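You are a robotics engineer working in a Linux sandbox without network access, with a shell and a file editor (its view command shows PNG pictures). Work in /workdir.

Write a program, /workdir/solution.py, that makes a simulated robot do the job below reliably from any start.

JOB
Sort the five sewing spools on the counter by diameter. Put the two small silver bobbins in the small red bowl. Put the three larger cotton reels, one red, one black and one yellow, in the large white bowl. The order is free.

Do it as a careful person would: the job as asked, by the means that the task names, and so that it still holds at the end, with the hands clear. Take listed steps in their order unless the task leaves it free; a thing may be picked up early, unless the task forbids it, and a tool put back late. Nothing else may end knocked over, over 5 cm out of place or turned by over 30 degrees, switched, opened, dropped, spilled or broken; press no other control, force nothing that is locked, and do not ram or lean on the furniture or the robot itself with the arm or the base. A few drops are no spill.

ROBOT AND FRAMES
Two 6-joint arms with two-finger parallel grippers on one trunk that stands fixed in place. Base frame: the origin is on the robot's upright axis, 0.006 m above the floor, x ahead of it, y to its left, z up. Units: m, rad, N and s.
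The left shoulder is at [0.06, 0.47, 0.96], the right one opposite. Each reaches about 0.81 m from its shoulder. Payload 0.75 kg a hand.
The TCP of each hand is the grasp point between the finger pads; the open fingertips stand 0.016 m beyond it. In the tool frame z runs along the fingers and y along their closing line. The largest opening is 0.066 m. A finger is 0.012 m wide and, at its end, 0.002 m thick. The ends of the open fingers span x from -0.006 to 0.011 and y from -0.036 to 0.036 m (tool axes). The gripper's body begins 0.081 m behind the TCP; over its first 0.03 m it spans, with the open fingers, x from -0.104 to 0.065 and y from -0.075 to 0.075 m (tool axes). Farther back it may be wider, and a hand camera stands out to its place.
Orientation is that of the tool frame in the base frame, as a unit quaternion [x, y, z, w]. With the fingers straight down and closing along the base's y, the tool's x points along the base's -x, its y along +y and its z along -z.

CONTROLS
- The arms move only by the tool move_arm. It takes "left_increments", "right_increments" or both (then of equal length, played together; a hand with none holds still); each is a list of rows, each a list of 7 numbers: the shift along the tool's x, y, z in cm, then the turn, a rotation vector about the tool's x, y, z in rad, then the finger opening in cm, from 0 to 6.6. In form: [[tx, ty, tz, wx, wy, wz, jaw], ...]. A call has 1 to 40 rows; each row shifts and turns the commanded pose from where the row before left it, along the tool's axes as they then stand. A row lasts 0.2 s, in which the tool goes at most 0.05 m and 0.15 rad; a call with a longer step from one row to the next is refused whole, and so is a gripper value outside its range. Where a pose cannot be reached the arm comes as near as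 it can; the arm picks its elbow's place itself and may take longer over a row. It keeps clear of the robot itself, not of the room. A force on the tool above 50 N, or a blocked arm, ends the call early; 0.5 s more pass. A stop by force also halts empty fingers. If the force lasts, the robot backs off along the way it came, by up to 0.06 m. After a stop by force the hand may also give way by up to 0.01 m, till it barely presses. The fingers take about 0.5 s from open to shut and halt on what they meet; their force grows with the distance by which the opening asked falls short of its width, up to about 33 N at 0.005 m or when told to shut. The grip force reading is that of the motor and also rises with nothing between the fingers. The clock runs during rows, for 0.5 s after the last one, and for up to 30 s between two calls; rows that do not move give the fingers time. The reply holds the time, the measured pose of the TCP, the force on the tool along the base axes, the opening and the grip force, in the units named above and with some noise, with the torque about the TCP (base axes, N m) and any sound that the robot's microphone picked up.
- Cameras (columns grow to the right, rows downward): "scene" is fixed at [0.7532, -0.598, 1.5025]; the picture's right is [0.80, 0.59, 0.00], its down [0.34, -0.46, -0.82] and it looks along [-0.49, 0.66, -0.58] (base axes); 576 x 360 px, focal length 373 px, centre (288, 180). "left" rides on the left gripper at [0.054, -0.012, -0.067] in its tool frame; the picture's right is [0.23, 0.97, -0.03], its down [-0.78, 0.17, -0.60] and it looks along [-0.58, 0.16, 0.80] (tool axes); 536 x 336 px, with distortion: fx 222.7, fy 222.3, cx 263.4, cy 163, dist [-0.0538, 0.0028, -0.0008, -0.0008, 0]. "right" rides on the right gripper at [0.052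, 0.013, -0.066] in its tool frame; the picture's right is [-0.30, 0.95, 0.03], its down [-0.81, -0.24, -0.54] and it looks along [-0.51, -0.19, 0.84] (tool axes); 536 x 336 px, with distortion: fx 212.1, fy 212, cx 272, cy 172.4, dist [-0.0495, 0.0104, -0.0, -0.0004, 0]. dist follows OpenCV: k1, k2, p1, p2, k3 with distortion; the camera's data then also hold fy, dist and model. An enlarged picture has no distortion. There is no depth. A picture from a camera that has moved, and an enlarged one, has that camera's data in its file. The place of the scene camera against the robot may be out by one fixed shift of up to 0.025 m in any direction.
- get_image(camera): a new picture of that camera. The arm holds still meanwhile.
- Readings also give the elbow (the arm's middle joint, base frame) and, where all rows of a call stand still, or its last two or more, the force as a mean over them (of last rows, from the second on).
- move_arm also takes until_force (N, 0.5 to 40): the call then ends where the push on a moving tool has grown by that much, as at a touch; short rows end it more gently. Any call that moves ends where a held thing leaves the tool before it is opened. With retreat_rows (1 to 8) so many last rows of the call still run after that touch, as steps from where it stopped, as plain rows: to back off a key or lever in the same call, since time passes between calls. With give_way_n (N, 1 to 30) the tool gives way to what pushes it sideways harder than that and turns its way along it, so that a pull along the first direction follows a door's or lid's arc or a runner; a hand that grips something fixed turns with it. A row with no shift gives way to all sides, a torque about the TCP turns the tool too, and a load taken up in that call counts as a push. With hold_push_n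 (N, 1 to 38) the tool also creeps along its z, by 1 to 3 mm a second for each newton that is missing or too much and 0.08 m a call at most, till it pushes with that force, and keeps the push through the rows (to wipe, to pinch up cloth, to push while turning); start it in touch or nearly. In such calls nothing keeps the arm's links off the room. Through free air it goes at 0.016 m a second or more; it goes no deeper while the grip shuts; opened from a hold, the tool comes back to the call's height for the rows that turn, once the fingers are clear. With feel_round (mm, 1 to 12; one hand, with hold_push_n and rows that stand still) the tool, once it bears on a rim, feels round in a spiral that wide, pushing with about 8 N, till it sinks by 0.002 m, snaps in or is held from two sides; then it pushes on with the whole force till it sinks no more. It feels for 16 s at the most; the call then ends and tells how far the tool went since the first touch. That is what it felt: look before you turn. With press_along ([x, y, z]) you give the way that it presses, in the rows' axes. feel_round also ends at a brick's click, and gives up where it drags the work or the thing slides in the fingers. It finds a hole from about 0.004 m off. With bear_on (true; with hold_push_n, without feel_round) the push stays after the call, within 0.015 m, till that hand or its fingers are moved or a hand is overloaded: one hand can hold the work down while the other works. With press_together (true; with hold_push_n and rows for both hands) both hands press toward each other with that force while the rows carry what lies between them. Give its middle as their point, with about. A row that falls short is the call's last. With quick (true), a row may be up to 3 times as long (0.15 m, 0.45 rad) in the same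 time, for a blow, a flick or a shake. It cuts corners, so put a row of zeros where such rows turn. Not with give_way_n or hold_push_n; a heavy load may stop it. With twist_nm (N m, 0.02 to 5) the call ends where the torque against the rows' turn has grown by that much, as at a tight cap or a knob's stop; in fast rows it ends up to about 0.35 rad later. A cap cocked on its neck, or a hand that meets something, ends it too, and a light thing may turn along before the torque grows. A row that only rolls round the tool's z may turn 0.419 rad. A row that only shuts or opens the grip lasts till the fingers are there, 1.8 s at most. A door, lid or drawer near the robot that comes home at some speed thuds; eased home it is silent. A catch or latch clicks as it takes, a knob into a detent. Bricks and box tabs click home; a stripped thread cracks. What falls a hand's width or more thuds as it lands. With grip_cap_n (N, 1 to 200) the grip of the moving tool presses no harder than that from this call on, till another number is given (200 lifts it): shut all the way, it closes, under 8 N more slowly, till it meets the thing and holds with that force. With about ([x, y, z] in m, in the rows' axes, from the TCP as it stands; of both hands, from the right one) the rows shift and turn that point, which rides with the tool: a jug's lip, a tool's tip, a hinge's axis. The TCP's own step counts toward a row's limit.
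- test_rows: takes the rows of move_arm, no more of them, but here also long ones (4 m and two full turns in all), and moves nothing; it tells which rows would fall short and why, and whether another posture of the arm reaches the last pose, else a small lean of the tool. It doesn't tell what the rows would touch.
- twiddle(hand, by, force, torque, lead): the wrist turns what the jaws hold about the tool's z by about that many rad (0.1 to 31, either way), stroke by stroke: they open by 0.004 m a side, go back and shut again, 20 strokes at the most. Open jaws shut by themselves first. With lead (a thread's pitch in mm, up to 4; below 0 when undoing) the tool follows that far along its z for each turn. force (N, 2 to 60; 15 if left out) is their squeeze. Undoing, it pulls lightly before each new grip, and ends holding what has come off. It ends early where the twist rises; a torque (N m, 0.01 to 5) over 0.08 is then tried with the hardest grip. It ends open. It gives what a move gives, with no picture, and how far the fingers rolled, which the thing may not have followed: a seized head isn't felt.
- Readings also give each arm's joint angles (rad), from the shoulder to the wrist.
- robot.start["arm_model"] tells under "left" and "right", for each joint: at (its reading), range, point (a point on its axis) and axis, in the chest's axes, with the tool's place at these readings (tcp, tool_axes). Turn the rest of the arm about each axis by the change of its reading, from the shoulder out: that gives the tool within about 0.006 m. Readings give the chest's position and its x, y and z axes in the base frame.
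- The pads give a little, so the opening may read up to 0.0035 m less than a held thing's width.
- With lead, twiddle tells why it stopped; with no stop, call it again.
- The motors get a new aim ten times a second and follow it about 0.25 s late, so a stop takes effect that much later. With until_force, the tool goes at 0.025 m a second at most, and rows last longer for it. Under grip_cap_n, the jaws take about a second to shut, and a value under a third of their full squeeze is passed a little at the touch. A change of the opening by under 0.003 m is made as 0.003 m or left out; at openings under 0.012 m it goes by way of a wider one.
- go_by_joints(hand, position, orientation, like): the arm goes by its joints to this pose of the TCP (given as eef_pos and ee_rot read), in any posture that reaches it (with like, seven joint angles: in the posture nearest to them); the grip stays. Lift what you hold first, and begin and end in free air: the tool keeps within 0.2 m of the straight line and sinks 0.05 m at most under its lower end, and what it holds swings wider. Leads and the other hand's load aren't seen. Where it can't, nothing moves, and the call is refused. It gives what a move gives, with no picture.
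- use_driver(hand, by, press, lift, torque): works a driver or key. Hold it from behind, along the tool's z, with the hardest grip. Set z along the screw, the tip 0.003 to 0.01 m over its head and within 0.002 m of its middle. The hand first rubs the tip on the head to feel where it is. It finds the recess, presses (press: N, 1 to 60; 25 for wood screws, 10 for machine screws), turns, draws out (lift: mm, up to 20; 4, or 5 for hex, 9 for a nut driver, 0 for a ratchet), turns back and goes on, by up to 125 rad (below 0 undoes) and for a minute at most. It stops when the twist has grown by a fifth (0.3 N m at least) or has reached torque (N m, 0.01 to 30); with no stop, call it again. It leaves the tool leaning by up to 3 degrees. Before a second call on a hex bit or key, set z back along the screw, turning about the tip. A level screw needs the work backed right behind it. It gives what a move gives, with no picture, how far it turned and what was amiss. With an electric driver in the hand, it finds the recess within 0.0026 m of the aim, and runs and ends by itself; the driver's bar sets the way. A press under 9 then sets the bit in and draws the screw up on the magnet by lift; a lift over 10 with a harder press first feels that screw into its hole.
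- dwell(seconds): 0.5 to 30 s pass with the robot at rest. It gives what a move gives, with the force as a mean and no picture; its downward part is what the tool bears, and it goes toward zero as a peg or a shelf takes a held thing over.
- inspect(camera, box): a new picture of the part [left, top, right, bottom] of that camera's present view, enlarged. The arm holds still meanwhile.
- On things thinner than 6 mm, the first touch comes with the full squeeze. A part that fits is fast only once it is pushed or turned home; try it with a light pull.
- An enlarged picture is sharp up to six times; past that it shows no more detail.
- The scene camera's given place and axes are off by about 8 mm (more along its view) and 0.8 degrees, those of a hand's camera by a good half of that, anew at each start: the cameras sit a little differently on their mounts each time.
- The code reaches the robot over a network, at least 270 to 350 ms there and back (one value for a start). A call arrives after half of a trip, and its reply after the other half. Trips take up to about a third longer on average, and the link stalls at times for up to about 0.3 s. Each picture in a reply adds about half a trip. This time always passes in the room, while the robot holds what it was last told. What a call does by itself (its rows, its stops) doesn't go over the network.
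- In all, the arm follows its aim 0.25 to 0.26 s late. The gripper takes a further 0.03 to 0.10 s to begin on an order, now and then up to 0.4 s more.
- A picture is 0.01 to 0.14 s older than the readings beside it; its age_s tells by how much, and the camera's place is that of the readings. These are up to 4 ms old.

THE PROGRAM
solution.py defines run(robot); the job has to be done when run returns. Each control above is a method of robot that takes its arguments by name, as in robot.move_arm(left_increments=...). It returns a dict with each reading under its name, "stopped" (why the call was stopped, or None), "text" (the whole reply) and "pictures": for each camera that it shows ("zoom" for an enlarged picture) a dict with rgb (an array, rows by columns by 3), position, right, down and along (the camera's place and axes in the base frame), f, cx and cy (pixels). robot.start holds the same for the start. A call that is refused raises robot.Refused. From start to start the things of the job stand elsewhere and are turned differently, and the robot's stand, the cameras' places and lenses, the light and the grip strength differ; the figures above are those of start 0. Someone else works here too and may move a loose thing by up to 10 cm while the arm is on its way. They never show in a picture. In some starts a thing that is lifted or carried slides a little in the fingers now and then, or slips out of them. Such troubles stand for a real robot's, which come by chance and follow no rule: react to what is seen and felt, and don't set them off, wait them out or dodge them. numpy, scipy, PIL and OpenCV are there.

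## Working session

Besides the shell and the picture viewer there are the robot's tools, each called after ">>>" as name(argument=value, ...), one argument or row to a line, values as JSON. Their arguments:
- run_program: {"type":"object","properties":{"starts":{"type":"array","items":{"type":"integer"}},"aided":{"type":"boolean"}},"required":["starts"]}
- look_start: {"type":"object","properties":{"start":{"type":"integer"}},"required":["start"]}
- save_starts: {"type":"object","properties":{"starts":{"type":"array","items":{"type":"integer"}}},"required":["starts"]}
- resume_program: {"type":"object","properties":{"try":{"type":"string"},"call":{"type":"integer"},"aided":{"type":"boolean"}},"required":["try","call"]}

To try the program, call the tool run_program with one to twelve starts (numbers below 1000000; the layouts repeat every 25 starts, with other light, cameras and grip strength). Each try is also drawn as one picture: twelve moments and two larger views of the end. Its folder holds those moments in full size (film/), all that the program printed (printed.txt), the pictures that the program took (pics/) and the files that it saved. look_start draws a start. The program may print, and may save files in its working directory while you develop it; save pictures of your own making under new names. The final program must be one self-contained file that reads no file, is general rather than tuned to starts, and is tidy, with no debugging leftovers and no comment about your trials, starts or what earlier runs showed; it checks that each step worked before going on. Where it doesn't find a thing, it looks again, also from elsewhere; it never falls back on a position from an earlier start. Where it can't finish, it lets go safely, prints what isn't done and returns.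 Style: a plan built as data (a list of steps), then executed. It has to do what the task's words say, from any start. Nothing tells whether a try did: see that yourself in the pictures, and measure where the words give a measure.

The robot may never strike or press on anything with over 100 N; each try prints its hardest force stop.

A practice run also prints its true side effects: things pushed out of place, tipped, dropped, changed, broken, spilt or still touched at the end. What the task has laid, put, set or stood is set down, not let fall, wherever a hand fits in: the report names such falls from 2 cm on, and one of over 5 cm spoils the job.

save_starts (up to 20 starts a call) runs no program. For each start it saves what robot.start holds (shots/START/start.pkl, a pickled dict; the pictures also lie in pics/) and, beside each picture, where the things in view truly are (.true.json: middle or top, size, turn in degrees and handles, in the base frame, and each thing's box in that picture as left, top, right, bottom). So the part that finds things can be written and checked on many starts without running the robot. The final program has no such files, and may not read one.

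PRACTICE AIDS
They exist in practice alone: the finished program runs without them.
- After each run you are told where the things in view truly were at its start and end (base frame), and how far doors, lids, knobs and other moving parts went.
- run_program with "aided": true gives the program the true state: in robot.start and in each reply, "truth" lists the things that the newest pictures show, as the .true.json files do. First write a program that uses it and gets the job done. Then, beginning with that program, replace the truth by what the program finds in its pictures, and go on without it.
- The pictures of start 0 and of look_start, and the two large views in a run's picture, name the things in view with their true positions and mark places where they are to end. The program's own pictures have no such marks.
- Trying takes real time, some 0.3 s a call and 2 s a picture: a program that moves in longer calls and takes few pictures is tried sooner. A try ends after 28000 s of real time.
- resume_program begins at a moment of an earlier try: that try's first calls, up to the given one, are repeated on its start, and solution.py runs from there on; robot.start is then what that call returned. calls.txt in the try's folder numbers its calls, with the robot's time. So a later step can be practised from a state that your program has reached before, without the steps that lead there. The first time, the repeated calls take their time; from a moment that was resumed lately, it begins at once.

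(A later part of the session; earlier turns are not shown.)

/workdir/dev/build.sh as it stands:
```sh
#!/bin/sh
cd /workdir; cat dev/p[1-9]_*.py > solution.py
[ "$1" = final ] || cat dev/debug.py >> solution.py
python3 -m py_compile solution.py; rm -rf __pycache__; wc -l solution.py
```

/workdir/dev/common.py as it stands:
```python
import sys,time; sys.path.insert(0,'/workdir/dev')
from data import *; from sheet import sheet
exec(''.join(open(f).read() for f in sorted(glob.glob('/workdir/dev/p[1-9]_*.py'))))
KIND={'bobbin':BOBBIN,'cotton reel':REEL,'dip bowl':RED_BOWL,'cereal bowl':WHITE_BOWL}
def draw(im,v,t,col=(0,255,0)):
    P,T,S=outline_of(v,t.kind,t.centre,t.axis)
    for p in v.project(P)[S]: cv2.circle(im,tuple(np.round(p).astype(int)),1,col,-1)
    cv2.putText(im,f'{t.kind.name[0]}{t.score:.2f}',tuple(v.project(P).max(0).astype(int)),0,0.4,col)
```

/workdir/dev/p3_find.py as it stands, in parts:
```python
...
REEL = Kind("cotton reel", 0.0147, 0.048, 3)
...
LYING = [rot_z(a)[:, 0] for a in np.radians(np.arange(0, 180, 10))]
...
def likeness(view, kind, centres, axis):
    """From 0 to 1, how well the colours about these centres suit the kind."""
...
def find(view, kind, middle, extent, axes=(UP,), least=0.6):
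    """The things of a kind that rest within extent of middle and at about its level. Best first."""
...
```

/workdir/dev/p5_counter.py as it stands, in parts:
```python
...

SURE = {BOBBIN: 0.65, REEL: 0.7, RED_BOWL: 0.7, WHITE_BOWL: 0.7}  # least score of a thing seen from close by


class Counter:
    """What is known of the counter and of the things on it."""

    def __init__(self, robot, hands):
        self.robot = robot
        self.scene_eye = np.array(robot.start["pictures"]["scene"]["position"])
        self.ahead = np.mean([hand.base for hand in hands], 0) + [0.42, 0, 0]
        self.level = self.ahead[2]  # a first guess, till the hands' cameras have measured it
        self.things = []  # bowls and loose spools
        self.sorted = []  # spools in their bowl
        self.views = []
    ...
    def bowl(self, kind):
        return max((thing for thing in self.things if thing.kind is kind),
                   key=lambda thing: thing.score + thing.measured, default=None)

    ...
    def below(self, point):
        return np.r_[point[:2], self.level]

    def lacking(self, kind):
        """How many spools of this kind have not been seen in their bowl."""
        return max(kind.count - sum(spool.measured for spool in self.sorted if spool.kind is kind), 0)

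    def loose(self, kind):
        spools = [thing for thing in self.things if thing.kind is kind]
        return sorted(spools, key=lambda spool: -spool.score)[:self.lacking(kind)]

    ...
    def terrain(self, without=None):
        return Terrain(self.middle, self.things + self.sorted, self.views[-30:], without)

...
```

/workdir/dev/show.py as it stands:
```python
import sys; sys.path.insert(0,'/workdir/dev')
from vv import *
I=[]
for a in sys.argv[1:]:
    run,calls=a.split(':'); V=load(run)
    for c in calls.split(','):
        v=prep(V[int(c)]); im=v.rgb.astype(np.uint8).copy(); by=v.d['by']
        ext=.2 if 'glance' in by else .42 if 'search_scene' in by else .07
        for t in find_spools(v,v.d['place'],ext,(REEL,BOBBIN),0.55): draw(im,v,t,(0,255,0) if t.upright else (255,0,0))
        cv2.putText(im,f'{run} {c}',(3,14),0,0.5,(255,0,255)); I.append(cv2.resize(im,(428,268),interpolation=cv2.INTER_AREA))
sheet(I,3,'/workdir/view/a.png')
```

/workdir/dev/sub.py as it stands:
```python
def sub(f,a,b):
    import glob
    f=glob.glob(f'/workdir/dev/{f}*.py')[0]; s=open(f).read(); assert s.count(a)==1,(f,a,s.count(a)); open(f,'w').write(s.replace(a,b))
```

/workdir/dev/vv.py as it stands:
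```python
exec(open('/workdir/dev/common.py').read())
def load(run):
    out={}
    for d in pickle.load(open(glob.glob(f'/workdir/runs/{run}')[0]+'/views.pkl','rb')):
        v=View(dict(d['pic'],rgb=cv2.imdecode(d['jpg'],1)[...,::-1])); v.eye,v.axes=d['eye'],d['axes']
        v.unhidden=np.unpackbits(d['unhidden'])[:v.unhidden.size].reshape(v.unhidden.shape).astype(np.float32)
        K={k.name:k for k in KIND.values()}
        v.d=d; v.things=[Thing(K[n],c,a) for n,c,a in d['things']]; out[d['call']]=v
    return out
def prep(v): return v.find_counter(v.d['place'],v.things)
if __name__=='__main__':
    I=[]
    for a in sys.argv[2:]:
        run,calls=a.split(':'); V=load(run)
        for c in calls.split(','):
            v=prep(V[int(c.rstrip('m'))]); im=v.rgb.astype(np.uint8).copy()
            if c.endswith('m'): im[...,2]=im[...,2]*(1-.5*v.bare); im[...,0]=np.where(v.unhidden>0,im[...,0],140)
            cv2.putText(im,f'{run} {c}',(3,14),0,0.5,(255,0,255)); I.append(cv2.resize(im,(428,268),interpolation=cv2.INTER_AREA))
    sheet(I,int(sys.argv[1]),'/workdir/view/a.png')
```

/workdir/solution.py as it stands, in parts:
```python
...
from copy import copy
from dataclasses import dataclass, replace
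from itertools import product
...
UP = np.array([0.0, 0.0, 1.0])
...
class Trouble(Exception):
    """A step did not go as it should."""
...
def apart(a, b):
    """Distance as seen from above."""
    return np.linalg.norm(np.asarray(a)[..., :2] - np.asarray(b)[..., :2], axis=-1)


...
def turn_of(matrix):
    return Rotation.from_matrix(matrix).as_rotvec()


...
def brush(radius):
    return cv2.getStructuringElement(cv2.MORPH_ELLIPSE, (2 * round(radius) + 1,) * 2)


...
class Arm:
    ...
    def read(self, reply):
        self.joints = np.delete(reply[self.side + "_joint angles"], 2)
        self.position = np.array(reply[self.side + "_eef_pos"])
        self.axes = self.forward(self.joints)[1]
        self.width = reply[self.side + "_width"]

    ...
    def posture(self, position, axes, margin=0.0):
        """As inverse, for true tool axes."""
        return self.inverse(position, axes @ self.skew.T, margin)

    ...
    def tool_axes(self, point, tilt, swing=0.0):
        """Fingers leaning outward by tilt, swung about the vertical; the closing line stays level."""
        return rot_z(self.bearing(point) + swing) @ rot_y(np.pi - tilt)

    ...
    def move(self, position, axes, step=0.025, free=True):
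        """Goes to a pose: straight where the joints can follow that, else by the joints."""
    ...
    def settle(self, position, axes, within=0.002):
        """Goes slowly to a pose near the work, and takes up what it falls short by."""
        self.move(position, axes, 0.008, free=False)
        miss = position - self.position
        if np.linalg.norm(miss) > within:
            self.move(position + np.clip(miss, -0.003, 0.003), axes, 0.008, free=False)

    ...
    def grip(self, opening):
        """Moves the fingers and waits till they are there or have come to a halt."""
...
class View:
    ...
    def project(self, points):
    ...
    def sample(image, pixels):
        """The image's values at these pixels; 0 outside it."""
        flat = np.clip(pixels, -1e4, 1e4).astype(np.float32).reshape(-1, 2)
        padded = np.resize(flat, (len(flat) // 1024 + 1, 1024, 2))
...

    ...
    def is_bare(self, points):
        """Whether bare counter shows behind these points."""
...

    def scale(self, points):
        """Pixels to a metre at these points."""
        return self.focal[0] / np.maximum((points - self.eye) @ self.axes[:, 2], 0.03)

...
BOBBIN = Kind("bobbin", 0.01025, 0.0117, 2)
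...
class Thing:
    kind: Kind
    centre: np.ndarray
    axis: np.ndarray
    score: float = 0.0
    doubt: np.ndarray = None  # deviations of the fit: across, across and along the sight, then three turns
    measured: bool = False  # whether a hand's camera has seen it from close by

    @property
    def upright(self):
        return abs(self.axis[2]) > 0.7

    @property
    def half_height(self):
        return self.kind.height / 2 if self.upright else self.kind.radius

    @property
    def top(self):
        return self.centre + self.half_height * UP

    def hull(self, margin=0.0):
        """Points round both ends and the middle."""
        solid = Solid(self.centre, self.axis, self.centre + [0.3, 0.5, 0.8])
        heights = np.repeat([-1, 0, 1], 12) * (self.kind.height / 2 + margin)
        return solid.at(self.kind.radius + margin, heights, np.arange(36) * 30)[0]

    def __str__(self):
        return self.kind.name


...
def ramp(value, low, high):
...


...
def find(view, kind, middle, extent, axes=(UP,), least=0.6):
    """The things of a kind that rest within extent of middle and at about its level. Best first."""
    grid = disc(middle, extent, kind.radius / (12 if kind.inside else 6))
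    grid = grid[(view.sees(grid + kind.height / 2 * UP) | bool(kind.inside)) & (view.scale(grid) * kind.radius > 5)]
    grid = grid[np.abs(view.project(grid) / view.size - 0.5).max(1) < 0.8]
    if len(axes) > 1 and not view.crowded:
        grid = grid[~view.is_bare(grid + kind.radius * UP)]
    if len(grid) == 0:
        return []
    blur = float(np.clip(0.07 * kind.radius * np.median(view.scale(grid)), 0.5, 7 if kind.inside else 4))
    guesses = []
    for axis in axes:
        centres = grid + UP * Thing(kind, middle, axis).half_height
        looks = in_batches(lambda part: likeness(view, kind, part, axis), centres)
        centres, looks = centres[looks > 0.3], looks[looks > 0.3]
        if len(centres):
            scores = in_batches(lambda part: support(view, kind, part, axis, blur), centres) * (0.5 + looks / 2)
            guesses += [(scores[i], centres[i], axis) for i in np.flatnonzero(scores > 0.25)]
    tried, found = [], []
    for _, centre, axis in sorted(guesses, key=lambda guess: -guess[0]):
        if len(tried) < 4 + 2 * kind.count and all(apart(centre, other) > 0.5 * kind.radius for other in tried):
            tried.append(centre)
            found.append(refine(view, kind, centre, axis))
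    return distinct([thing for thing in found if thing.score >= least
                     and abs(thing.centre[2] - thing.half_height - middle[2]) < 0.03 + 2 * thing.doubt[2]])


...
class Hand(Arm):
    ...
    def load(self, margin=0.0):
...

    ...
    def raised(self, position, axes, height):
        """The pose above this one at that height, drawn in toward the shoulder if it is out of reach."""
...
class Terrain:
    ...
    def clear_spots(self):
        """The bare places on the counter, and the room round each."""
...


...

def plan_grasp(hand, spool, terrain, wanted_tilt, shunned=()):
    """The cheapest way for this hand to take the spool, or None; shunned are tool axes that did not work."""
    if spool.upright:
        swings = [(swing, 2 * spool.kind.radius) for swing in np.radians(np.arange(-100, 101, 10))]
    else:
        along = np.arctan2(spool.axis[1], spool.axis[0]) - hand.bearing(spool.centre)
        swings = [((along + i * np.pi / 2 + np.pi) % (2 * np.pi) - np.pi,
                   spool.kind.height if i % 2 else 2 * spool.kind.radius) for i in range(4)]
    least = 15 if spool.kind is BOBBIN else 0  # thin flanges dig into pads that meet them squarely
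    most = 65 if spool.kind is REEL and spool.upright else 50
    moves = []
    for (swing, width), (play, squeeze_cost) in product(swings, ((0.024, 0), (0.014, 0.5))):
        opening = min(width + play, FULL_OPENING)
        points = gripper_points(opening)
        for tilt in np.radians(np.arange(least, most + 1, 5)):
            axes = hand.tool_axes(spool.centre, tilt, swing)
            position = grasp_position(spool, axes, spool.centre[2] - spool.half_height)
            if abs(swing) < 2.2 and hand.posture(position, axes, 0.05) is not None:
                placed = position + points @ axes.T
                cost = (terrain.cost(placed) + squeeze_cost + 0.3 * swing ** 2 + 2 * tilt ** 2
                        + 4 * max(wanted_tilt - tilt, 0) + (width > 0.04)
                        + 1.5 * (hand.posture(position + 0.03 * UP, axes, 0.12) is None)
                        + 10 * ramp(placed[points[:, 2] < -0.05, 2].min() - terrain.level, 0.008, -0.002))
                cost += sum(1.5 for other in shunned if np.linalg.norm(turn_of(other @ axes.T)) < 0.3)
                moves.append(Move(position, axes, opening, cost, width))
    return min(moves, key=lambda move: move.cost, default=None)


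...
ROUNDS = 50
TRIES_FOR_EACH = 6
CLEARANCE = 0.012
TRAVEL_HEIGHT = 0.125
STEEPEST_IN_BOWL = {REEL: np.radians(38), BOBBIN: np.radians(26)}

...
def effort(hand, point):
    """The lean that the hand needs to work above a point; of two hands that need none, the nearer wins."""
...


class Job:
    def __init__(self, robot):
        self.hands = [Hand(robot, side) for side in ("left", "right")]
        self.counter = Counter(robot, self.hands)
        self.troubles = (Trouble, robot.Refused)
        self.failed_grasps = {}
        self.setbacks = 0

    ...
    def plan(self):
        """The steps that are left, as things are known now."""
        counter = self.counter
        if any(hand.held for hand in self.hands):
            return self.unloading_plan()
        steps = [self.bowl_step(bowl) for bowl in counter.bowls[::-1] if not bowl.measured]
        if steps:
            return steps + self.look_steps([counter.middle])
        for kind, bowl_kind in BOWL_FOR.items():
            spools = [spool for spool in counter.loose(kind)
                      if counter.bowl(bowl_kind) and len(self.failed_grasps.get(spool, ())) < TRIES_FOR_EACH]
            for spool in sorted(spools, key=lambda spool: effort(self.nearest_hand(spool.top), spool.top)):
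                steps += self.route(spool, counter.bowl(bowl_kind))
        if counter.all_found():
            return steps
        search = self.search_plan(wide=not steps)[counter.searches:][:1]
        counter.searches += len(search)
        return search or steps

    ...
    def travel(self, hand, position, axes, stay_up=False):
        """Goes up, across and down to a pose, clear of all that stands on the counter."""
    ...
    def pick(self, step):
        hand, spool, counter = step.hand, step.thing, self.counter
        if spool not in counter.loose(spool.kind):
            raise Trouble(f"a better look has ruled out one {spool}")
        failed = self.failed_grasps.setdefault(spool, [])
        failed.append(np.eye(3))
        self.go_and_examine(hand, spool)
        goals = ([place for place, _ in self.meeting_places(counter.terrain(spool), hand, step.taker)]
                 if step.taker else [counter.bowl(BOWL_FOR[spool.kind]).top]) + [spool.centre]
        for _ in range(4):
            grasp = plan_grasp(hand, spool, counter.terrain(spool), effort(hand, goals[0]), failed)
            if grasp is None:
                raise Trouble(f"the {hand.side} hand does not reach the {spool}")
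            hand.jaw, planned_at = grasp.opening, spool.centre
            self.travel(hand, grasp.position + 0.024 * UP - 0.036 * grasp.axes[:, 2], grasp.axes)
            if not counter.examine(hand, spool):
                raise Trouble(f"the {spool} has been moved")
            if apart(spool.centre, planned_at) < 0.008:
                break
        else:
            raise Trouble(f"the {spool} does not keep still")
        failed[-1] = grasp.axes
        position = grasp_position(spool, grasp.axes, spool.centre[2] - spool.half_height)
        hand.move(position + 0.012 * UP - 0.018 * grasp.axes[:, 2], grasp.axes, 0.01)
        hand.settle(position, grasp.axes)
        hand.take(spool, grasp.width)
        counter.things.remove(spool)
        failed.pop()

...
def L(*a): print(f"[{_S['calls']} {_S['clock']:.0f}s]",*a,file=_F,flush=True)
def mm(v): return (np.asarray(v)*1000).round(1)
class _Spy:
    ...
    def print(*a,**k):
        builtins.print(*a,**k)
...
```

View /workdir/view/a.png

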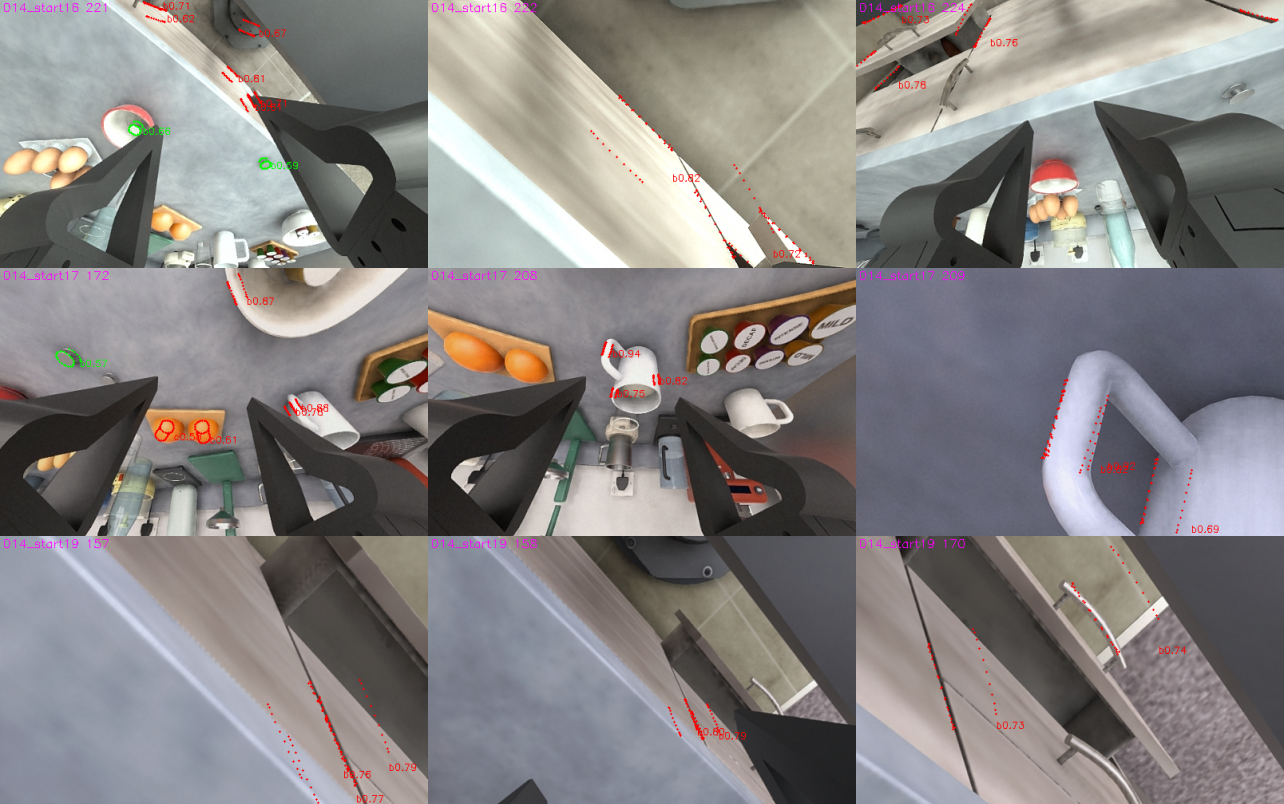

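```bash
cd /workdir; python3 - <<'E'
import json,glob,collections
c=collections.Counter()
for f in glob.glob('shots/*/pics/*scene.true.json'):
    d=json.load(open(f)); d=d if isinstance(d,list) else d['things']
    for t in d:
        if t['name'] in('bobbin','cotton reel'): c[t['name'],t.get('tilt')]+=1
print(c)
E
cd dev; python3 - <<'E'
from sub import sub
sub('p2','''    def scale(self, points):''','''    def patch_width(self, points):
        """How wide the patch is that breaks the bare counter at these points; 0 where it lies bare."""
        patches = np.uint8(cv2.erode(self.unhidden, brush(3)) > self.bare)
        _, labels, boxes, _ = cv2.connectedComponentsWithStats(patches)
        widths = np.float32(boxes[:, 2:4].max(1)[labels] * patches)
        return self.sample(widths, np.round(self.project(points))) / self.scale(points)

    def scale(self, points):''')
sub('p3','''        grid = grid[~view.is_bare(grid + kind.radius * UP)]
''','''        widths = view.patch_width(grid + kind.radius * UP)
        widest = 0.04 if kind is BOBBIN else np.inf  # on its rim, a bobbin looks like a piece of any long edge
        grid = grid[(widths > 1.6 * kind.radius) & (widths < widest)]
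''')
sub('p1','from dataclasses import dataclass, replace','from dataclasses import dataclass, field, replace')
sub('p3','''    measured: bool = False  # whether a hand's camera has seen it from close by
''','''    measured: bool = False  # whether a hand's camera has seen it from close by
    failed: list = field(default_factory=list)  # the tool axes of each vain try to pick it up
''')
sub('p5','''        spools = [thing for thing in self.things if thing.kind is kind]
        return sorted(spools, key=lambda spool: -spool.score)[:self.lacking(kind)]''','''        """The spools that are still to be sorted, the likeliest first."""
        spools = [thing for thing in self.things if thing.kind is kind and len(thing.failed) < TRIES_FOR_EACH]
        spools.sort(key=lambda spool: 0.1 * len(spool.failed) - 0.15 * spool.upright - spool.score)
        return spools[:self.lacking(kind)]''')
sub('p5','''

class Counter:''','''TRIES_FOR_EACH = 6


class Counter:''')
s=open('p5_counter.py').read().replace('close by\nTRIES','close by\nTRIES'); open('p5_counter.py','w').write(s)
sub('p6','TRIES_FOR_EACH = 6\n','')
sub('p6','        self.failed_grasps = {}\n','')
sub('p6','''            spools = [spool for spool in counter.loose(kind)
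                      if counter.bowl(bowl_kind) and len(self.failed_grasps.get(spool, ())) < TRIES_FOR_EACH]
''','''            spools = counter.loose(kind) if counter.bowl(bowl_kind) else []
''')
sub('p6','''        failed = self.failed_grasps.setdefault(spool, [])
        failed.append(np.eye(3))
''','''        spool.failed.append(np.eye(3))
''')
sub('p6','effort(hand, goals[0]), failed)','effort(hand, goals[0]))')
sub('p6','        failed[-1] = grasp.axes','        spool.failed[-1] = grasp.axes')
sub('p6','        failed.pop()','        spool.failed.pop()')
sub('p4','''wanted_tilt, shunned=()):
    """The cheapest way for this hand to take the spool, or None; shunned are tool axes that did not work."""''','''wanted_tilt):
    """The cheapest way for this hand to take the spool, or None."""''')
sub('p4','''                cost += sum(1.5 for other in shunned if np.linalg.norm(turn_of(other @ axes.T)) < 0.3)''','''                cost += sum(1.5 for other in spool.failed if np.linalg.norm(turn_of(other @ axes.T)) < 0.3)''')
E
head -8 p5_counter.py
cat > x_lay.py <<'E'

# experiment: lays the first two reels and both bobbins on their sides, then lets the job find them again
ROUNDS=16
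_laid=[]; _pg=plan_grasp; _pick=Job.pick
def _due(sp): return sp.upright and _laid.count(sp.kind)<2
def plan_grasp(h,sp,t,w): return _pg(h,sp,t,1.0 if _due(sp) else w)
def _pk(j,s):
    due=_due(s.thing); _pick(j,s)
    if not due: return
    h,c,sp=s.hand,j.counter,s.thing; _laid.append(sp.kind); rng=np.random.default_rng(int(sp.centre[0]*1e5))
    places,room=c.terrain().clear_spots(); cost=4*ramp(room,.06,.02)+apart(places,c.middle)*3
    for i in np.argsort(cost)[:1500]:
        pl=c.below(places[i]); ax=h.tool_axes(pl,h.grasp_tilt-np.radians(82),rng.uniform(-1,1))
        p=pl+(sp.kind.radius+0.005)*UP-ax@h.held.centre
        if h.posture(p,ax,.05) is not None and h.posture(p+.07*UP,ax,.05) is not None: break
    else: L('  cannot lay'); return
    h.move(*h.raised(*h.pose,c.level+.14)); j.travel(h,p+.03*UP,ax); h.settle(p,ax); h.grip(.045); h.move(p+.07*UP,ax)
    L('  LAID',sp,mm(pl)); raise Trouble('laid down')
Job.pick=_pk
E
./build.sh; cat x_lay.py >> ../solution.py
```

```text
Counter({('cotton reel', 0): 120, ('bobbin', 0): 80})


# ---------------------------------------------------------------- what is where

SURE = {BOBBIN: 0.65, REEL: 0.7, RED_BOWL: 0.7, WHITE_BOWL: 0.7}  # least score of a thing seen from close by
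TRIES_FOR_EACH = 6


1537 solution.py
```

>>> run_program(
  starts=[20,22,23],
  aided=true,
)

```text
start 20: the program ran to its end; ended at 624 s after 226 calls; force stops 0; side effects: none; picture: runs/015_start20/film.png
truly, at the start (base frame, m): bobbin middle [0.39, 0.033, 0.908], turned -105.0 degrees; dip bowl middle [0.453, -0.093, 0.923], turned -173.0 degrees; bobbin middle [0.439, 0.107, 0.908], turned 18.0 degrees; cotton reel middle [0.539, 0.07, 0.926], turned -5.0 degrees; cereal bowl middle [0.378, 0.289, 0.932], turned 97.0 degrees; cotton reel middle [0.435, 0.042, 0.926], turned 139.0 degrees; cotton reel middle [0.595, 0.2, 0.926], turned 1.0 degrees; egg middle [0.541, -0.364, 0.939], turned -132.0 degrees; batter jug middle [0.58, -0.524, 0.952], turned 114.0 degrees; egg tray middle [0.529, -0.34, 0.91], turned -152.0 degrees; egg middle [0.588, -0.34, 0.939], turned 178.0 degrees; milk jug middle [0.644, 0.326, 0.95], turned -173.0 degrees; orange half middle [0.671, 0.056, 0.927], turned 84.0 degrees
truly, at the end (base frame, m): bobbin middle [0.39, 0.033, 0.908], turned -105.0 degrees; dip bowl middle [0.453, -0.093, 0.923], turned -173.0 degrees; bobbin middle [0.394, 0.121, 0.908], turned 67.0 degrees; cotton reel middle [0.358, 0.289, 0.933], turned -23.0 degrees; cereal bowl middle [0.379, 0.285, 0.932], turned 97.0 degrees; cotton reel middle [0.393, 0.301, 0.925], turned -132.0 degrees; cotton reel middle [0.372, 0.266, 0.933], turned 121.0 degrees; egg middle [0.469, -0.34, 0.939], turned 127.0 degrees; egg middle [0.541, -0.364, 0.939], turned -132.0 degrees; egg middle [0.517, -0.316, 0.938], turned 77.0 degrees; batter jug middle [0.58, -0.524, 0.952], turned 114.0 degrees; egg tray middle [0.529,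 -0.34, 0.91], turned -152.0 degrees; egg middle [0.588, -0.34, 0.939], turned 178.0 degrees; egg middle [0.564, -0.291, 0.938], turned 25.0 degrees; single origin pod middle [0.632, 0.439, 0.921], turned -156.0 degrees; decaf pod middle [0.637, 0.485, 0.921], turned 164.0 degrees
truly, parts that move: milk frother start button slides from 0 (shut) to 2 (open) mm: -0 at the start, -0 to -0 on the way, -0 at the end
Step pick failed: laid down.
Step check_grip failed: the left hand has lost the cotton reel.
Step pick failed: laid down.
Step check_grip failed: the left hand has lost the cotton reel.
Step put failed: something is in the way of the cotton reel.
Step pick failed: laid down.
Step check_grip failed: the left hand has lost the bobbin.
Step pick failed: the cotton reel is not where it was thought to be.
Not done: 1 cotton reel(s) not seen in the white bowl.
Not done: 2 bobbin(s) not seen in the red bowl.
calls 226 clock 595.0 cpu 242

start 22: the program ran to its end; ended at 633 s after 253 calls; force stops 0; side effects: none; picture: runs/015_start22/film.png
truly, at the start (base frame, m): bobbin middle [0.46, -0.191, 0.909], turned 96.0 degrees; dip bowl middle [0.41, -0.303, 0.923], turned -102.0 degrees; bobbin middle [0.569, 0.105, 0.909], turned -113.0 degrees; cotton reel middle [0.572, -0.009, 0.927], turned 15.0 degrees; cereal bowl middle [0.45, 0.352, 0.932], turned 30.0 degrees; cotton reel middle [0.552, -0.049, 0.927], turned 149.0 degrees; cotton reel middle [0.338, 0.04, 0.927], turned -179.0 degrees; small water jug middle [0.597, -0.251, 0.938], turned -168.0 degrees; milk jug middle [0.616, 0.208, 0.95], turned -129.0 degrees; egg middle [0.526, -0.382, 0.939], turned 131.0 degrees; egg middle [0.566, -0.345, 0.94], turned -76.0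 degrees
truly, at the end (base frame, m): bobbin middle [0.46, -0.191, 0.909], turned 96.0 degrees; dip bowl middle [0.41, -0.303, 0.923], turned -102.0 degrees; bobbin middle [0.569, 0.105, 0.909], turned -113.0 degrees; cotton reel middle [0.377, 0.084, 0.927], turned 59.0 degrees; cereal bowl middle [0.453, 0.351, 0.932], turned 30.0 degrees; cotton reel middle [0.436, 0.349, 0.925], turned -174.0 degrees; cotton reel middle [0.47, 0.352, 0.925], turned -161.0 degrees; egg middle [0.526, -0.382, 0.939], turned 131.0 degrees; egg middle [0.563, -0.42, 0.939], turned -177.0 degrees; egg middle [0.566, -0.345, 0.94], turned -76.0 degrees; egg middle [0.599, -0.459, 0.939], turned -127.0 degrees; egg middle [0.602, -0.383, 0.94], turned -26.0 degrees; egg tray middle [0.583, -0.402, 0.911], turned -46.0 degrees; batter jug middle [0.596, -0.588, 0.953], turned 115.0 degrees; decaf pod middle [0.648, 0.421, 0.922], turned 165.0 degrees; intense pod middle [0.652, 0.467, 0.922], turned 125.0 degrees
truly, parts that move: milk frother start button slides from 0 (shut) to 2 (open) mm: -0 at the start, -0 to -0 on the way, -0 at the end; baking cabinet top drawer slides from 0 (shut) to 420 (open) mm: 0 at the start, 0 to 0 on the way, 0 at the end
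Step pick failed: laid down.
Step check_grip failed: the left hand has lost the cotton reel.
Step pick failed: laid down.
Step check_grip failed: the right hand has lost the cotton reel.
Step put failed: something is in the way of the cotton reel.
Step put failed: something is in the way of the cotton reel.
Step put failed: something is in the way of the cotton reel.
Step put failed: something is in the way of the cotton reel.
Not done: 1 cotton reel(s) not seen in the white bowl.
Not done: 2 bobbin(s) not seen in the red bowl.
calls 253 clock 633.0 cpu 194

start 23: the program ran to its end; ended at 642 s after 252 calls; force stops 0; side effects: none; picture: runs/015_start23/film.png
truly, at the start (base frame, m): bobbin middle [0.486, -0.173, 0.915], turned 156.0 degrees; dip bowl middle [0.491, -0.279, 0.929], turned -39.0 degrees; bobbin middle [0.464, -0.091, 0.915], turned -141.0 degrees; cotton reel middle [0.559, -0.188, 0.933], turned -115.0 degrees; cereal bowl middle [0.478, 0.135, 0.939], turned 76.0 degrees; cotton reel middle [0.551, -0.054, 0.933], turned 6.0 degrees; cotton reel middle [0.478, -0.039, 0.933], turned 89.0 degrees; mild pod middle [0.614, 0.354, 0.928], turned 137.0 degrees; fridge door middle [0.451, 0.848, 1.261], turned to 0.0 degrees (shut 0.0, open 112.0); mild pod middle [0.646, 0.388, 0.928], turned -63.0 degrees; orange half middle [0.669, -0.199, 0.934], turned 54.0 degrees; intense pod middle [0.648, 0.323, 0.928], turned 177.0 degrees
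truly, at the end (base frame, m): bobbin middle [0.486, -0.173, 0.915], turned 156.0 degrees; dip bowl middle [0.491, -0.279, 0.929], turned -39.0 degrees; bobbin middle [0.464, -0.091, 0.915], turned -141.0 degrees; cotton reel middle [0.477, 0.181, 0.931], turned -63.0 degrees; cereal bowl middle [0.486, 0.168, 0.939], turned 79.0 degrees; cotton reel middle [0.464, 0.209, 0.957], turned -177.0 degrees; cotton reel middle [0.503, 0.164, 0.94], turned 104.0 degrees; egg middle [0.618, -0.542, 0.945], turned 154.0 degrees; mild pod middle [0.614, 0.354, 0.928], turned 137.0 degrees; egg middle [0.649, -0.498, 0.945], turned 104.0 degrees; fridge door middle [0.451, 0.848, 1.261], turned to 0.0 degrees (shut 0.0, open 112.0); mild pod middle [0.646, 0.388, 0.928], turned -63.0 degrees; egg middle [0.68, -0.455, 0.945], turned 52.0 degrees; intense pod middle [0.648, 0.323, 0.928], turned 177.0 degrees; egg tray middle [0.671, -0.515, 0.917], turned -126.0 degrees
truly, parts that move: fridge door turns from 0 (shut) to 112 (open) degrees: 0 at the start, 0 to 0 on the way, 0 at the end; baking cabinet top drawer slides from 0 (shut) to 420 (open) mm: 0 at the start, 0 to 0 on the way, 0 at the end
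Step pick failed: the cotton reel has been moved.
Step pick failed: the cotton reel is not where it was thought to be.
Step pick failed: laid down.
Step check_grip failed: the right hand has lost the cotton reel.
Step pick failed: the cotton reel is not where it was thought to be.
Step put failed: the white bowl is not where it was thought to be.
Step put failed: the cotton reel is not seen in the white bowl.
Step put failed: the cotton reel is not seen in the white bowl.
Not done: 2 cotton reel(s) not seen in the white bowl.
Not done: 2 bobbin(s) not seen in the red bowl.
calls 252 clock 641.7 cpu 222
```

```bash
cd /workdir; for s in 20 23; do echo "== $s"; grep -v -e known -e scene: -e settled -e 'seen whi' -e 'seen red' -e carried -e 'CHECK_B' runs/015_start$s/log.txt | sed -n '/LAID/,$p' | grep -v 'seen cot \[' | cut -c1-190 | uniq -f2; done
```

```text
== 20
[39 98s]   LAID cotton reel [363.1 117.6 902.8]
[39 98s] >> Step pick failed: laid down.
[40 99s] >> Step check_grip failed: the left hand has lost the cotton reel.
[46 109s]   in bowl: 
[46 109s] LOOK_OVER left None None [0.4 0.1 0.9]
[49 125s] PICK left cot(lying) [368. 114. 917.]  None None
[52 131s]   seen cot(lying) [365. 119. 915.] s0.93 err[-1.9 -8.2 -2.3] t90 level 902.4 skew [ 0.4  2.8 -0. ]
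[52 131s]   grasp tilt 0 swing 41 open 53 cost 0.17 at [368. 118. 920.]
[55 143s]   seen cot(lying) [365. 115. 917.] s0.93 err[ -1.8 -11.6  -0.3] t90 level 902.1 skew [0.8 1.7 0.1]
[59 158s]   took 24.6 [1.7 0.  3. ]
[59 158s] PUT left cot(lying) [365. 115. 917.]  None None
[59 158s]   release tilt 8 swing 0 open 34 cost 1.00 at [396. 277. 932.]
[62 164s]   held: true - thought (tool) [3.  4.9 1.1] tilt 82 thought 83
[63 164s]   release tilt 8 swing 0 open 34 cost 1.33 at [399. 283. 934.]
[73 184s]   in bowl: cot(lying) [388. 287. 921.] s0.93 err[ 1.4 -4.3 -2.6] t90
[73 184s] PICK left cot [573. 196. 936.] s0.89 e None None
[76 193s]   grasp tilt 55 swing -10 open 53 cost 2.01 at [593. 195. 942.]
[79 204s]   grasp tilt 55 swing -10 open 53 cost 2.01 at [591. 204. 945.]
[86 235s]   took 25.4 [14.3 -0.   7.9]
[91 249s]   LAID cotton reel [366.7 117.  904.3]
[91 249s] >> Step pick failed: laid down.
[92 250s] >> Step check_grip failed: the left hand has lost the cotton reel.
[92 250s] LOOK_OVER left None None [0.4 0.1 0.9]
[94 254s] PICK left cot(lying) [364. 118. 919.]  None None
[97 260s]   seen cot(lying) [361. 116. 916.] s0.94 err[-2.2 -8.  -1.1] t90 level 902.5 skew [ 0.4  2.8 -0. ]
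[97 260s]   grasp tilt 0 swing -43 open 53 cost 0.19 at [361. 113. 921.]
[100 272s]   seen cot(lying) [362. 116. 919.] s0.94 err[-0.5 -7.6  1.6] t90 level 903.7 skew [-0.1  2.1 -0.2]
[104 288s]   took 25.6 [ 1.5 -0.   3.2]
[104 288s] PUT left cot(lying) [362. 116. 919.]  None None
[104 288s]   release tilt 16 swing 90 open 35 cost 7.70 at [367. 268. 946.]
[107 298s]   held: true - thought (tool) [-7.5  2.1  2.3] tilt 72 thought 70
[108 298s]   release tilt 16 swing 90 open 35 cost 7.17 at [371. 261. 946.]
[118 325s]   in bowl: cot(lying) [395. 290. 905.] s0.93 err[  4.6  -5.4 -18.9] t90 | cot(lying) [371. 255. 908.] s0.94 err[ -1.1 -16.1 -26.6] t52
[118 325s] PICK left cot [540.  62. 926.] s0.93 e None None
[121 338s]   grasp tilt 20 swing 0 open 53 cost 0.24 at [537.  62. 947.]
[129 361s]   took 25.8 [10.4 -0.  15. ]
[129 361s] PUT left cot [536.  62. 930.] s0.94 e None None
[129 361s]   release tilt 20 swing 0 open 35 cost 3.53 at [403. 282. 964.]
[132 367s]   held: true - thought (tool) [2.  4.9 4.3] tilt 0 thought 0
[133 367s]   release tilt 20 swing 0 open 35 cost 3.36 at [401. 282. 964.]
[136 378s] >> Step put failed: something is in the way of the cotton reel.
[138 381s] SET_DOWN left cot [536.  62. 930.] s0.94 e left None
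[138 381s]   release tilt 20 swing 0 open 35 cost 0.17 at [384. 125. 948.]
[141 386s]   held: true - thought (tool) [-0.8  6.9 -6.2] tilt 1 thought 0
[141 386s]   release tilt 20 swing 0 open 35 cost 0.17 at [384. 125. 948.]
[146 399s] PICK left cot [381. 127. 930.] s0.94 e None None
[150 404s]   grasp tilt 0 swing 0 open 53 cost 0.01 at [389. 123. 943.]
[157 422s]   took 26.0 [ 2.6 -0.  13.6]
[157 422s] PUT left cot [387. 124. 927.] s0.96 e None None
[157 422s]   release tilt 8 swing 30 open 35 cost 3.59 at [358. 277. 951.]
[160 428s]   held: true - thought (tool) [-0.5  5.3 -0. ] tilt 8 thought 8
[161 428s]   release tilt 8 swing 0 open 35 cost 3.52 at [359. 274. 951.]
[163 436s]   held: true - thought (tool) [ 2.5  4.6 -0.5] tilt 8 thought 8
[164 436s]   release tilt 8 swing 0 open 35 cost 3.52 at [359. 278. 951.]
[174 457s]   in bowl: cot(lying) [393. 296. 921.] s0.93 err[ 0.1 -5.1 -3.7] t89 | cot(lying) [370. 251. 908.] s0.94 err[ -2.1 -15.2 -24.6] t64 UNSEEN | cot [355. 285. 935.] s0.96 err[-3.  -4
[174 457s] PICK left bob [438.  98. 910.] s0.90 e right None
[177 467s]   seen bob [436. 100. 908.] s0.95 err[-3.3 -7.5 -0. ] t0 level 904.3 skew [0.5 2.9 0.3]
[177 467s]   grasp tilt 45 swing 30 open 44 cost 2.17 at [430. 101. 921.]
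[180 475s]   seen bob [429.  92. 910.] s0.95 err[-10.2 -15.3   2.3] t0 level 904.5 skew [0.8 0.8 2. ]
[180 475s]   grasp tilt 45 swing -10 open 44 cost 2.10 at [426.  97. 923.]
[185 490s]   seen bob [438. 102. 914.] s0.95 err[-1.2 -4.5  5.8] t0 level 907.2 skew [ 0.9  1.6 -0.4]
[185 490s]   grasp tilt 40 swing 0 open 44 cost 2.18 at [434. 106. 927.]
[188 498s]   seen bob [434.  99. 914.] s0.95 err[-4.7 -8.3  6.5] t0 level 904.9 skew [0.5 3.  0.3]
[192 511s]   took 19.9 [ 6.2  0.  13.2]
[197 524s]   LAID bobbin [356.9 110.1 904.9]
[197 524s] >> Step pick failed: laid down.
[198 526s] >> Step check_grip failed: the left hand has lost the bobbin.
[206 541s]   in bowl: 
[206 541s] LOOK_OVER left None None [0.4 0.1 0.9]
[209 556s] PICK right cot(lying) [664. -47. 918.]  left None
[214 569s] >> Step pick failed: the cotton reel is not where it was thought to be.
[214 569s] LOOK_OVER left None None [0.4 0.1 0.9]
[217 585s] SURVEY None None None None
[226 595s] >> Not done: 1 cotton reel(s) not seen in the white bowl.
[226 595s] >> Not done: 2 bobbin(s) not seen in the red bowl.
[226 595s] >> calls 226 clock 595.0 cpu 242
== 23
[85 211s]   LAID cotton reel [ 457.8 -377.3  909.5]
[85 211s] >> Step pick failed: laid down.
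[86 213s] >> Step check_grip failed: the right hand has lost the cotton reel.
[86 213s] PICK right cot [564. -61. 934.] s0.91 e left None
[90 219s]   grasp tilt 25 swing 0 open 53 cost 0.38 at [551. -62. 950.]
[97 239s]   took 26.0 [ 5.5 -0.  11.5]
[97 239s] SET_DOWN right cot [552. -60. 934.] s0.95 e left None
[97 239s]   release tilt 25 swing 0 open 35 cost 1.80 at [454.   2. 947.]
[100 243s]   held: true - thought (tool) [-4.1  3.4  2.5] tilt 0 thought 0
[100 243s]   release tilt 25 swing 0 open 35 cost 1.80 at [454.   2. 947.]
[106 259s] PICK left cot [454.   2. 934.] s0.95 e None None
[111 270s]   grasp tilt 15 swing -20 open 53 cost 0.17 at [450.  10. 951.]
[119 290s]   took 26.0 [ 5.1 -0.  18.4]
[119 290s] PUT left cot [451.   9. 935.] s0.95 e None None
[119 290s]   release tilt 15 swing 60 open 35 cost 1.57 at [466. 121. 962.]
[122 297s]   held: true - thought (tool) [-2.6 -1.  -1.3] tilt 3 thought 0
[123 297s]   release tilt 15 swing 60 open 35 cost 1.58 at [460. 116. 961.]
[134 321s]   in bowl: cot [493. 136. 939.] s0.94 err[-2.6  1.1 -1.1] t0 | cot [467. 122. 939.] s0.95 err[-2.1  1.3 -0.8] t0
[134 321s] PICK right cot(lying) [ 718. -153.  923 left None
[139 339s] >> Step pick failed: the cotton reel is not where it was thought to be.
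[139 339s] LOOK_OVER right None None [ 0.5 -0.4  0.9]
[141 350s] PICK right cot(lying) [ 452. -379.  925 left None
[144 355s]   seen cot(lying) [ 454. -378.  922.] s0.92 err[-3.1 -1.2 -2. ] t90 level 908.8 skew [ 5.7  0.4 -1.8]
[144 355s]   grasp tilt 20 swing -43 open 53 cost 0.69 at [ 454. -378.  929.]
[147 364s]   seen cot(lying) [ 446. -379.  918.] s0.97 err[-10.7  -2.4  -5.8] t90 level 903.9 skew [4.6 2.2 0. ]
[151 380s]   took 25.8 [2.8 0.  5.5]
[151 380s] SET_DOWN right cot(lying) [ 446. -379.  918 left None
[151 380s]   release tilt 20 swing 0 open 35 cost 1.51 at [445.   5. 929.]
[154 387s]   held: true - thought (tool) [-13.1   4.4   4.9] tilt 93 thought 83
[154 387s]   release tilt 20 swing 0 open 35 cost 1.51 at [445.   5. 929.]
[159 402s] PICK left cot(lying) [444.   6. 924.]  None None
[164 414s]   seen cot(lying) [452.  16. 918.] s0.97 err[ 0.  -1.3 -5.9] t90 level 910.2 skew [-1.5  1.3 -0.4]
[164 414s]   grasp tilt 10 swing 15 open 66 cost 17.38 at [453.  15. 924.]
[168 424s]   seen cot(lying) [453.  16. 922.] s0.97 err[ 0.8 -0.6 -2.4] t90 level 908.8 skew [-1.5  1.3 -0.3]
[173 438s]   took 47.5 [2.9 0.  5.9]
[173 438s] PUT left cot(lying) [453.  16. 922.]  None None
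[173 438s]   release tilt 3 swing -30 open 56 cost 4.02 at [469. 153. 937.]
[176 443s]   held: true - thought (tool) [-0.   1.  -1.8] tilt 88 thought 87
[178 443s] >> Step put failed: the white bowl is not where it was thought to be.
[180 450s] SET_DOWN left cot(lying) [453.  16. 922.]  left None
[180 450s]   release tilt 11 swing 0 open 56 cost 1.06 at [448.  31. 931.]
[182 454s]   held: true - thought (tool) [ 0.   1.4 -1.7] tilt 90 thought 90
[182 454s]   release tilt 11 swing 0 open 56 cost 1.06 at [448.  31. 931.]
[188 470s] LOOK_OVER left None None [0.5 0.1 0.9]
[196 482s]   in bowl: cot [473. 149. 941.] s0.94 err[-2.9  0.9  0.7] t0 | cot [500. 163. 940.] s0.95 err[-2.5  0.7 -0.2] t0
[196 482s] LOOK_OVER right None None [ 0.5 -0.1  0.9]
[199 496s] PICK left cot(lying) [449.  23. 924.]  None None
[203 509s]   seen cot(lying) [445.  36. 930.] s0.97 err[-5.2  1.4  6.5] t90 level 910.7 skew [-1.3  1.2 -0. ]
[203 509s]   grasp tilt 10 swing 1 open 66 cost 1.90 at [446.  35. 937.]
[206 516s]   seen cot(lying) [448.  35. 926.] s0.97 err[-1.9 -0.2  1.7] t90 level 910.6 skew [-1.4  1.  -0.2]
[210 528s]   took 47.5 [ 3.2 -0.   3.2]
[210 528s] PUT left cot(lying) [448.  35. 926.]  None None
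[210 528s]   release tilt 2 swing -30 open 56 cost 4.09 at [476. 184. 939.]
[213 534s]   held: true - thought (tool) [ 0.2  1.3 -0.1] tilt 90 thought 84
[214 534s]   release tilt 2 swing -30 open 56 cost 3.85 at [478. 182. 939.]
[226 558s]   in bowl: cot [474. 148. 940.] s0.94 err[-2.2 -0.5  0.1] t0 | cot [500. 162. 940.] s0.95 err[-1.8 -1.1 -0.2] t0 | cot(lying) [476. 187. 934.] s0.97 err[-1.8  4.9  2.9] t90 UNSEEN
[226 558s] >> Step put failed: the cotton reel is not seen in the white bowl.
[226 558s] PICK left cot [477. 142. 933.] s0.77 e None None
[229 567s]   grasp tilt 5 swing -80 open 53 cost 4.25 at [475. 145. 954.]
[236 596s]   took 26.0 [ 4.5 -0.  16. ]
[236 596s] PUT left cot [475. 147. 940.] s0.79 e None None
[236 596s]   release tilt 5 swing 0 open 35 cost 12.83 at [478. 185. 992.]
[239 603s]   held: true - thought (tool) [-0.4  1.2  0.5] tilt 2 thought 0
[240 603s]   release tilt 5 swing 0 open 35 cost 14.75 at [478. 186. 992.]
[249 625s]   in bowl: cot [474. 150. 940.] s0.94 err[ -3.1 -30.6   9.1] t90 UNSEEN | cot [502. 165. 940.] s0.95 err[-1.5  0.9  0.2] t0 | cot(lying) [476. 189. 934.] s0.97 err[-0.6  7.8  2.9]
[249 625s] >> Step put failed: the cotton reel is not seen in the white bowl.
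[249 625s] LOOK_OVER left None None [0.5 0.2 0.9]
[252 642s] >> Not done: 2 cotton reel(s) not seen in the white bowl.
[252 642s] >> Not done: 2 bobbin(s) not seen in the red bowl.
[252 642s] >> calls 252 clock 641.7 cpu 222
```

```bash
cd /workdir; sed -i "s/^        for t in find_spools(v,v.d\['place'\],ext/        v.crowded='count_in' in by\n        for t in find_spools(v,v.d['place']+v.crowded*.007*UP,.043 if v.crowded else ext/; s/(REEL,BOBBIN),0.55/(REEL,) if v.crowded else (REEL,BOBBIN),0.5/" dev/show.py; grep -e 'in bowl: c' -e 'in the way' runs/015_start22/log.txt | cut -c1-250;  grep -B3 'in the way' runs/015_start22/log.txt | head -9; python3 dev/show.py 015_start20:73,118,174 015_start23:226,249,177
```

```text
[64 143s]   in bowl: cot(lying) [469. 356. 922.] s0.93 err[ 1.7 -0.9 -2.9] t90
[114 291s]   in bowl: cot(lying) [481. 358. 906.] s0.93 err[  7.6   0.3 -18.9] t90 | cot(lying) [436. 346. 917.] s0.95 err[ 2.9 -2.5 -8.1] t90
[156 419s] >> Step put failed: something is in the way of the cotton reel.
[184 480s] >> Step put failed: something is in the way of the cotton reel.
[212 540s] >> Step put failed: something is in the way of the cotton reel.
[241 604s] >> Step put failed: something is in the way of the cotton reel.
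[153 408s]   release tilt 5 swing 0 open 35 cost 5.41 at [474. 355. 963.]
[154 415s]   carried at 118.5 w 26.0
[156 419s]   settled [ 2.7 -0.4 13.2] [-0.6 -2.3  0.2]
[156 419s] >> Step put failed: something is in the way of the cotton reel.
--
[181 469s]   release tilt 5 swing 0 open 35 cost 5.08 at [474. 355. 961.]
[182 476s]   carried at 115.4 w 26.0
[184 480s]   settled [ 3.   0.1 12.4] [-0.6 -2.6  0.1]
[184 480s] >> Step put failed: something is in the way of the cotton reel.
```

View /workdir/view/a.png

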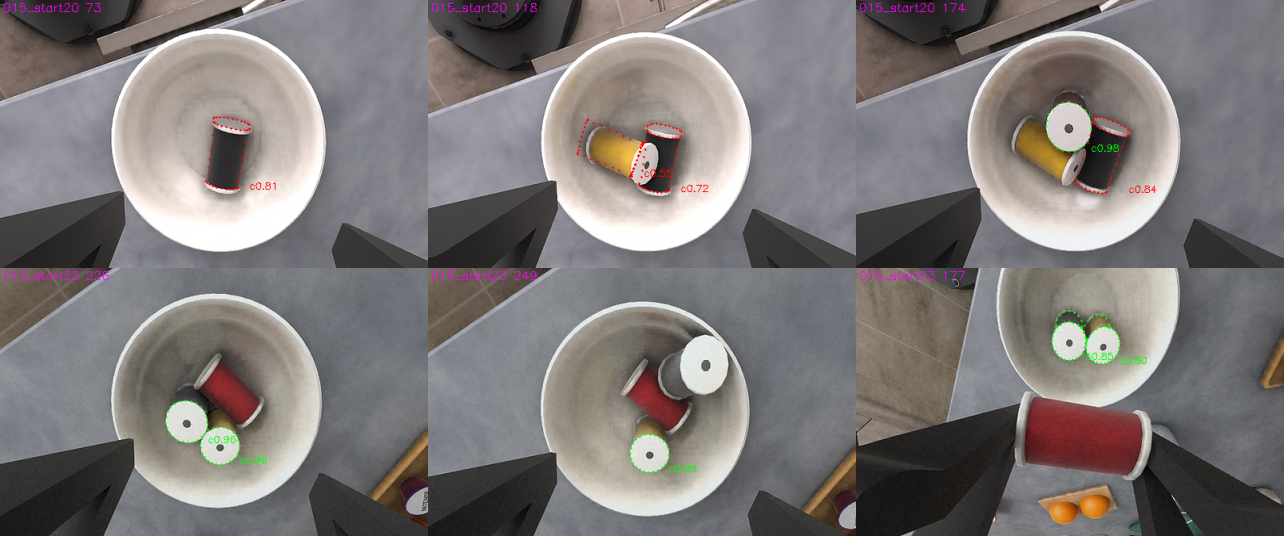

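```bash
cd /workdir; cat > /tmp/t2.py <<'E'
import sys; sys.path.insert(0,'/workdir/dev')
import vv
from vv import *
np.set_printoptions(precision=3,suppress=True)
r=vv.refine; I=[]
def refine(view,k,c,a):
    t=r(view,k,c,a); print(c,a,t.centre,t.axis,round(t.score,2),likeness(view,k,t.centre,t.axis)); return t
vv.refine=refine
v=prep(load('015_start23')[226]); v.crowded=True
find(v,REEL,v.d['place']+.007*UP,0.043,LYING,least=0.5); print(v.d['place'],[(t['centre']) for t in v.d['truth'] if t['name']=='cotton reel'],v.grey)
for a in LYING[::2]: print(a,likeness(v,REEL,np.array([.476,.182,.931]),a))
E
python3 /tmp/t2.py; sed -n '/LAID bob/,$p' runs/015_start20/log.txt | cut -c1-400
```

```text
[0.478 0.181 0.932] [0.94  0.342 0.   ] [0.478 0.181 0.929] [ 0.918  0.395 -0.034] 0.84 1.0
[0.471 0.186 0.932] [0.866 0.5   0.   ] [0.472 0.184 0.934] [0.901 0.433 0.041] 0.55 1.0
[0.491 0.181 0.932] [0.5   0.866 0.   ] [0.492 0.18  0.924] [0.369 0.929 0.031] 0.46 1.0
[0.481 0.174 0.932] [0.94  0.342 0.   ] [0.482 0.173 0.932] [ 0.93   0.365 -0.029] 0.34 1.0
[0.498 0.176 0.932] [0.5   0.866 0.   ] [0.5   0.175 0.93 ] [0.489 0.868 0.089] 0.4 0.92225933
[0.474 0.174 0.932] [0.985 0.174 0.   ] [0.474 0.173 0.933] [0.979 0.201 0.035] 0.28 1.0
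[0.471 0.193 0.932] [0.866 0.5   0.   ] [0.471 0.194 0.93 ] [ 0.851  0.523 -0.053] 0.25 1.0
[0.485 0.168 0.911] [[0.478, 0.182, 0.931], [0.476, 0.149, 0.94], [0.502, 0.163, 0.94]] [117.005 119.052 124.163]
[1. 0. 0.] 1.0
[0.94  0.342 0.   ] 1.0
[0.766 0.643 0.   ] 1.0
[0.5   0.866 0.   ] 1.0
[0.174 0.985 0.   ] 1.0
[-0.174  0.985  0.   ] 1.0
[-0.5    0.866  0.   ] 1.0
[-0.766  0.643  0.   ] 1.0
[-0.94   0.342  0.   ] 1.0
[197 524s]   LAID bobbin [356.9 110.1 904.9]
[197 524s] >> Step pick failed: laid down.
[198 526s] >> Step check_grip failed: the left hand has lost the bobbin.
[198 526s] CHECK_BOWL right red [ 449. -140.  925.] s0.9 None None
[202 536s]   seen red [456. -91. 925.] s0.98 err[3.2 1.9 2.4] t0 level 904.9 skew [ 1.4  2.  -0.1]
[205 541s]   seen red [453. -90. 924.] s0.98 err[0.  2.8 0.7] t0 level 902.8 skew [ 1.7  2.2 -0.1]
[206 541s]   in bowl: 
[206 541s] LOOK_OVER left None None [0.4 0.1 0.9]
[209 556s]   known: whi [377. 280. 935.] s0.98 err[-2.  -4.9  3. ] t0 | red [ 450. -100.  923.] s0.98 err[-3.5 -7.1  0.3] t0 | bob [386.  25. 909.] s0.81 err[-3.9 -7.9  0.7] t0 | cot(lying) [664. -47. 918.] s0.64 err[ 292.1 -312.6  -15.3] t64 | bob [389. 114. 909.] s0.88 err[-4.9 -6.5  0.7] t180
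[209 556s] PICK right cot(lying) [664. -47. 918.]  left None
[214 569s] >> Step pick failed: the cotton reel is not where it was thought to be.
[214 569s] LOOK_OVER left None None [0.4 0.1 0.9]
[217 585s]   known: whi [377. 280. 935.] s0.98 err[-2.  -4.9  3. ] t0 | red [ 450. -100.  923.] s0.98 err[-3.5 -7.1  0.3] t0 | bob [386.  26. 909.] s0.81 err[-4.5 -6.9  0.7] t0 | bob [389. 114. 909.] s0.88 err[-4.7 -6.8  0.7] t180
[217 585s] SURVEY None None None None
[226 595s]   scene: whi [377. 280. 935.] s0.98  | red [ 450. -100.  923.] s0.98  | bob [369.  35. 909.] s0.83  | bob [372. 123. 909.] s0.88  | whi [ 887. -183.  932.] s0.50  | cot(lying) [600. 428. 918.] s0.61  | cot(lying) [595. 363. 918.] s0.56 
[226 595s] >> Not done: 1 cotton reel(s) not seen in the white bowl.
[226 595s] >> Not done: 2 bobbin(s) not seen in the red bowl.
[226 595s] >> calls 226 clock 595.0 cpu 242
```

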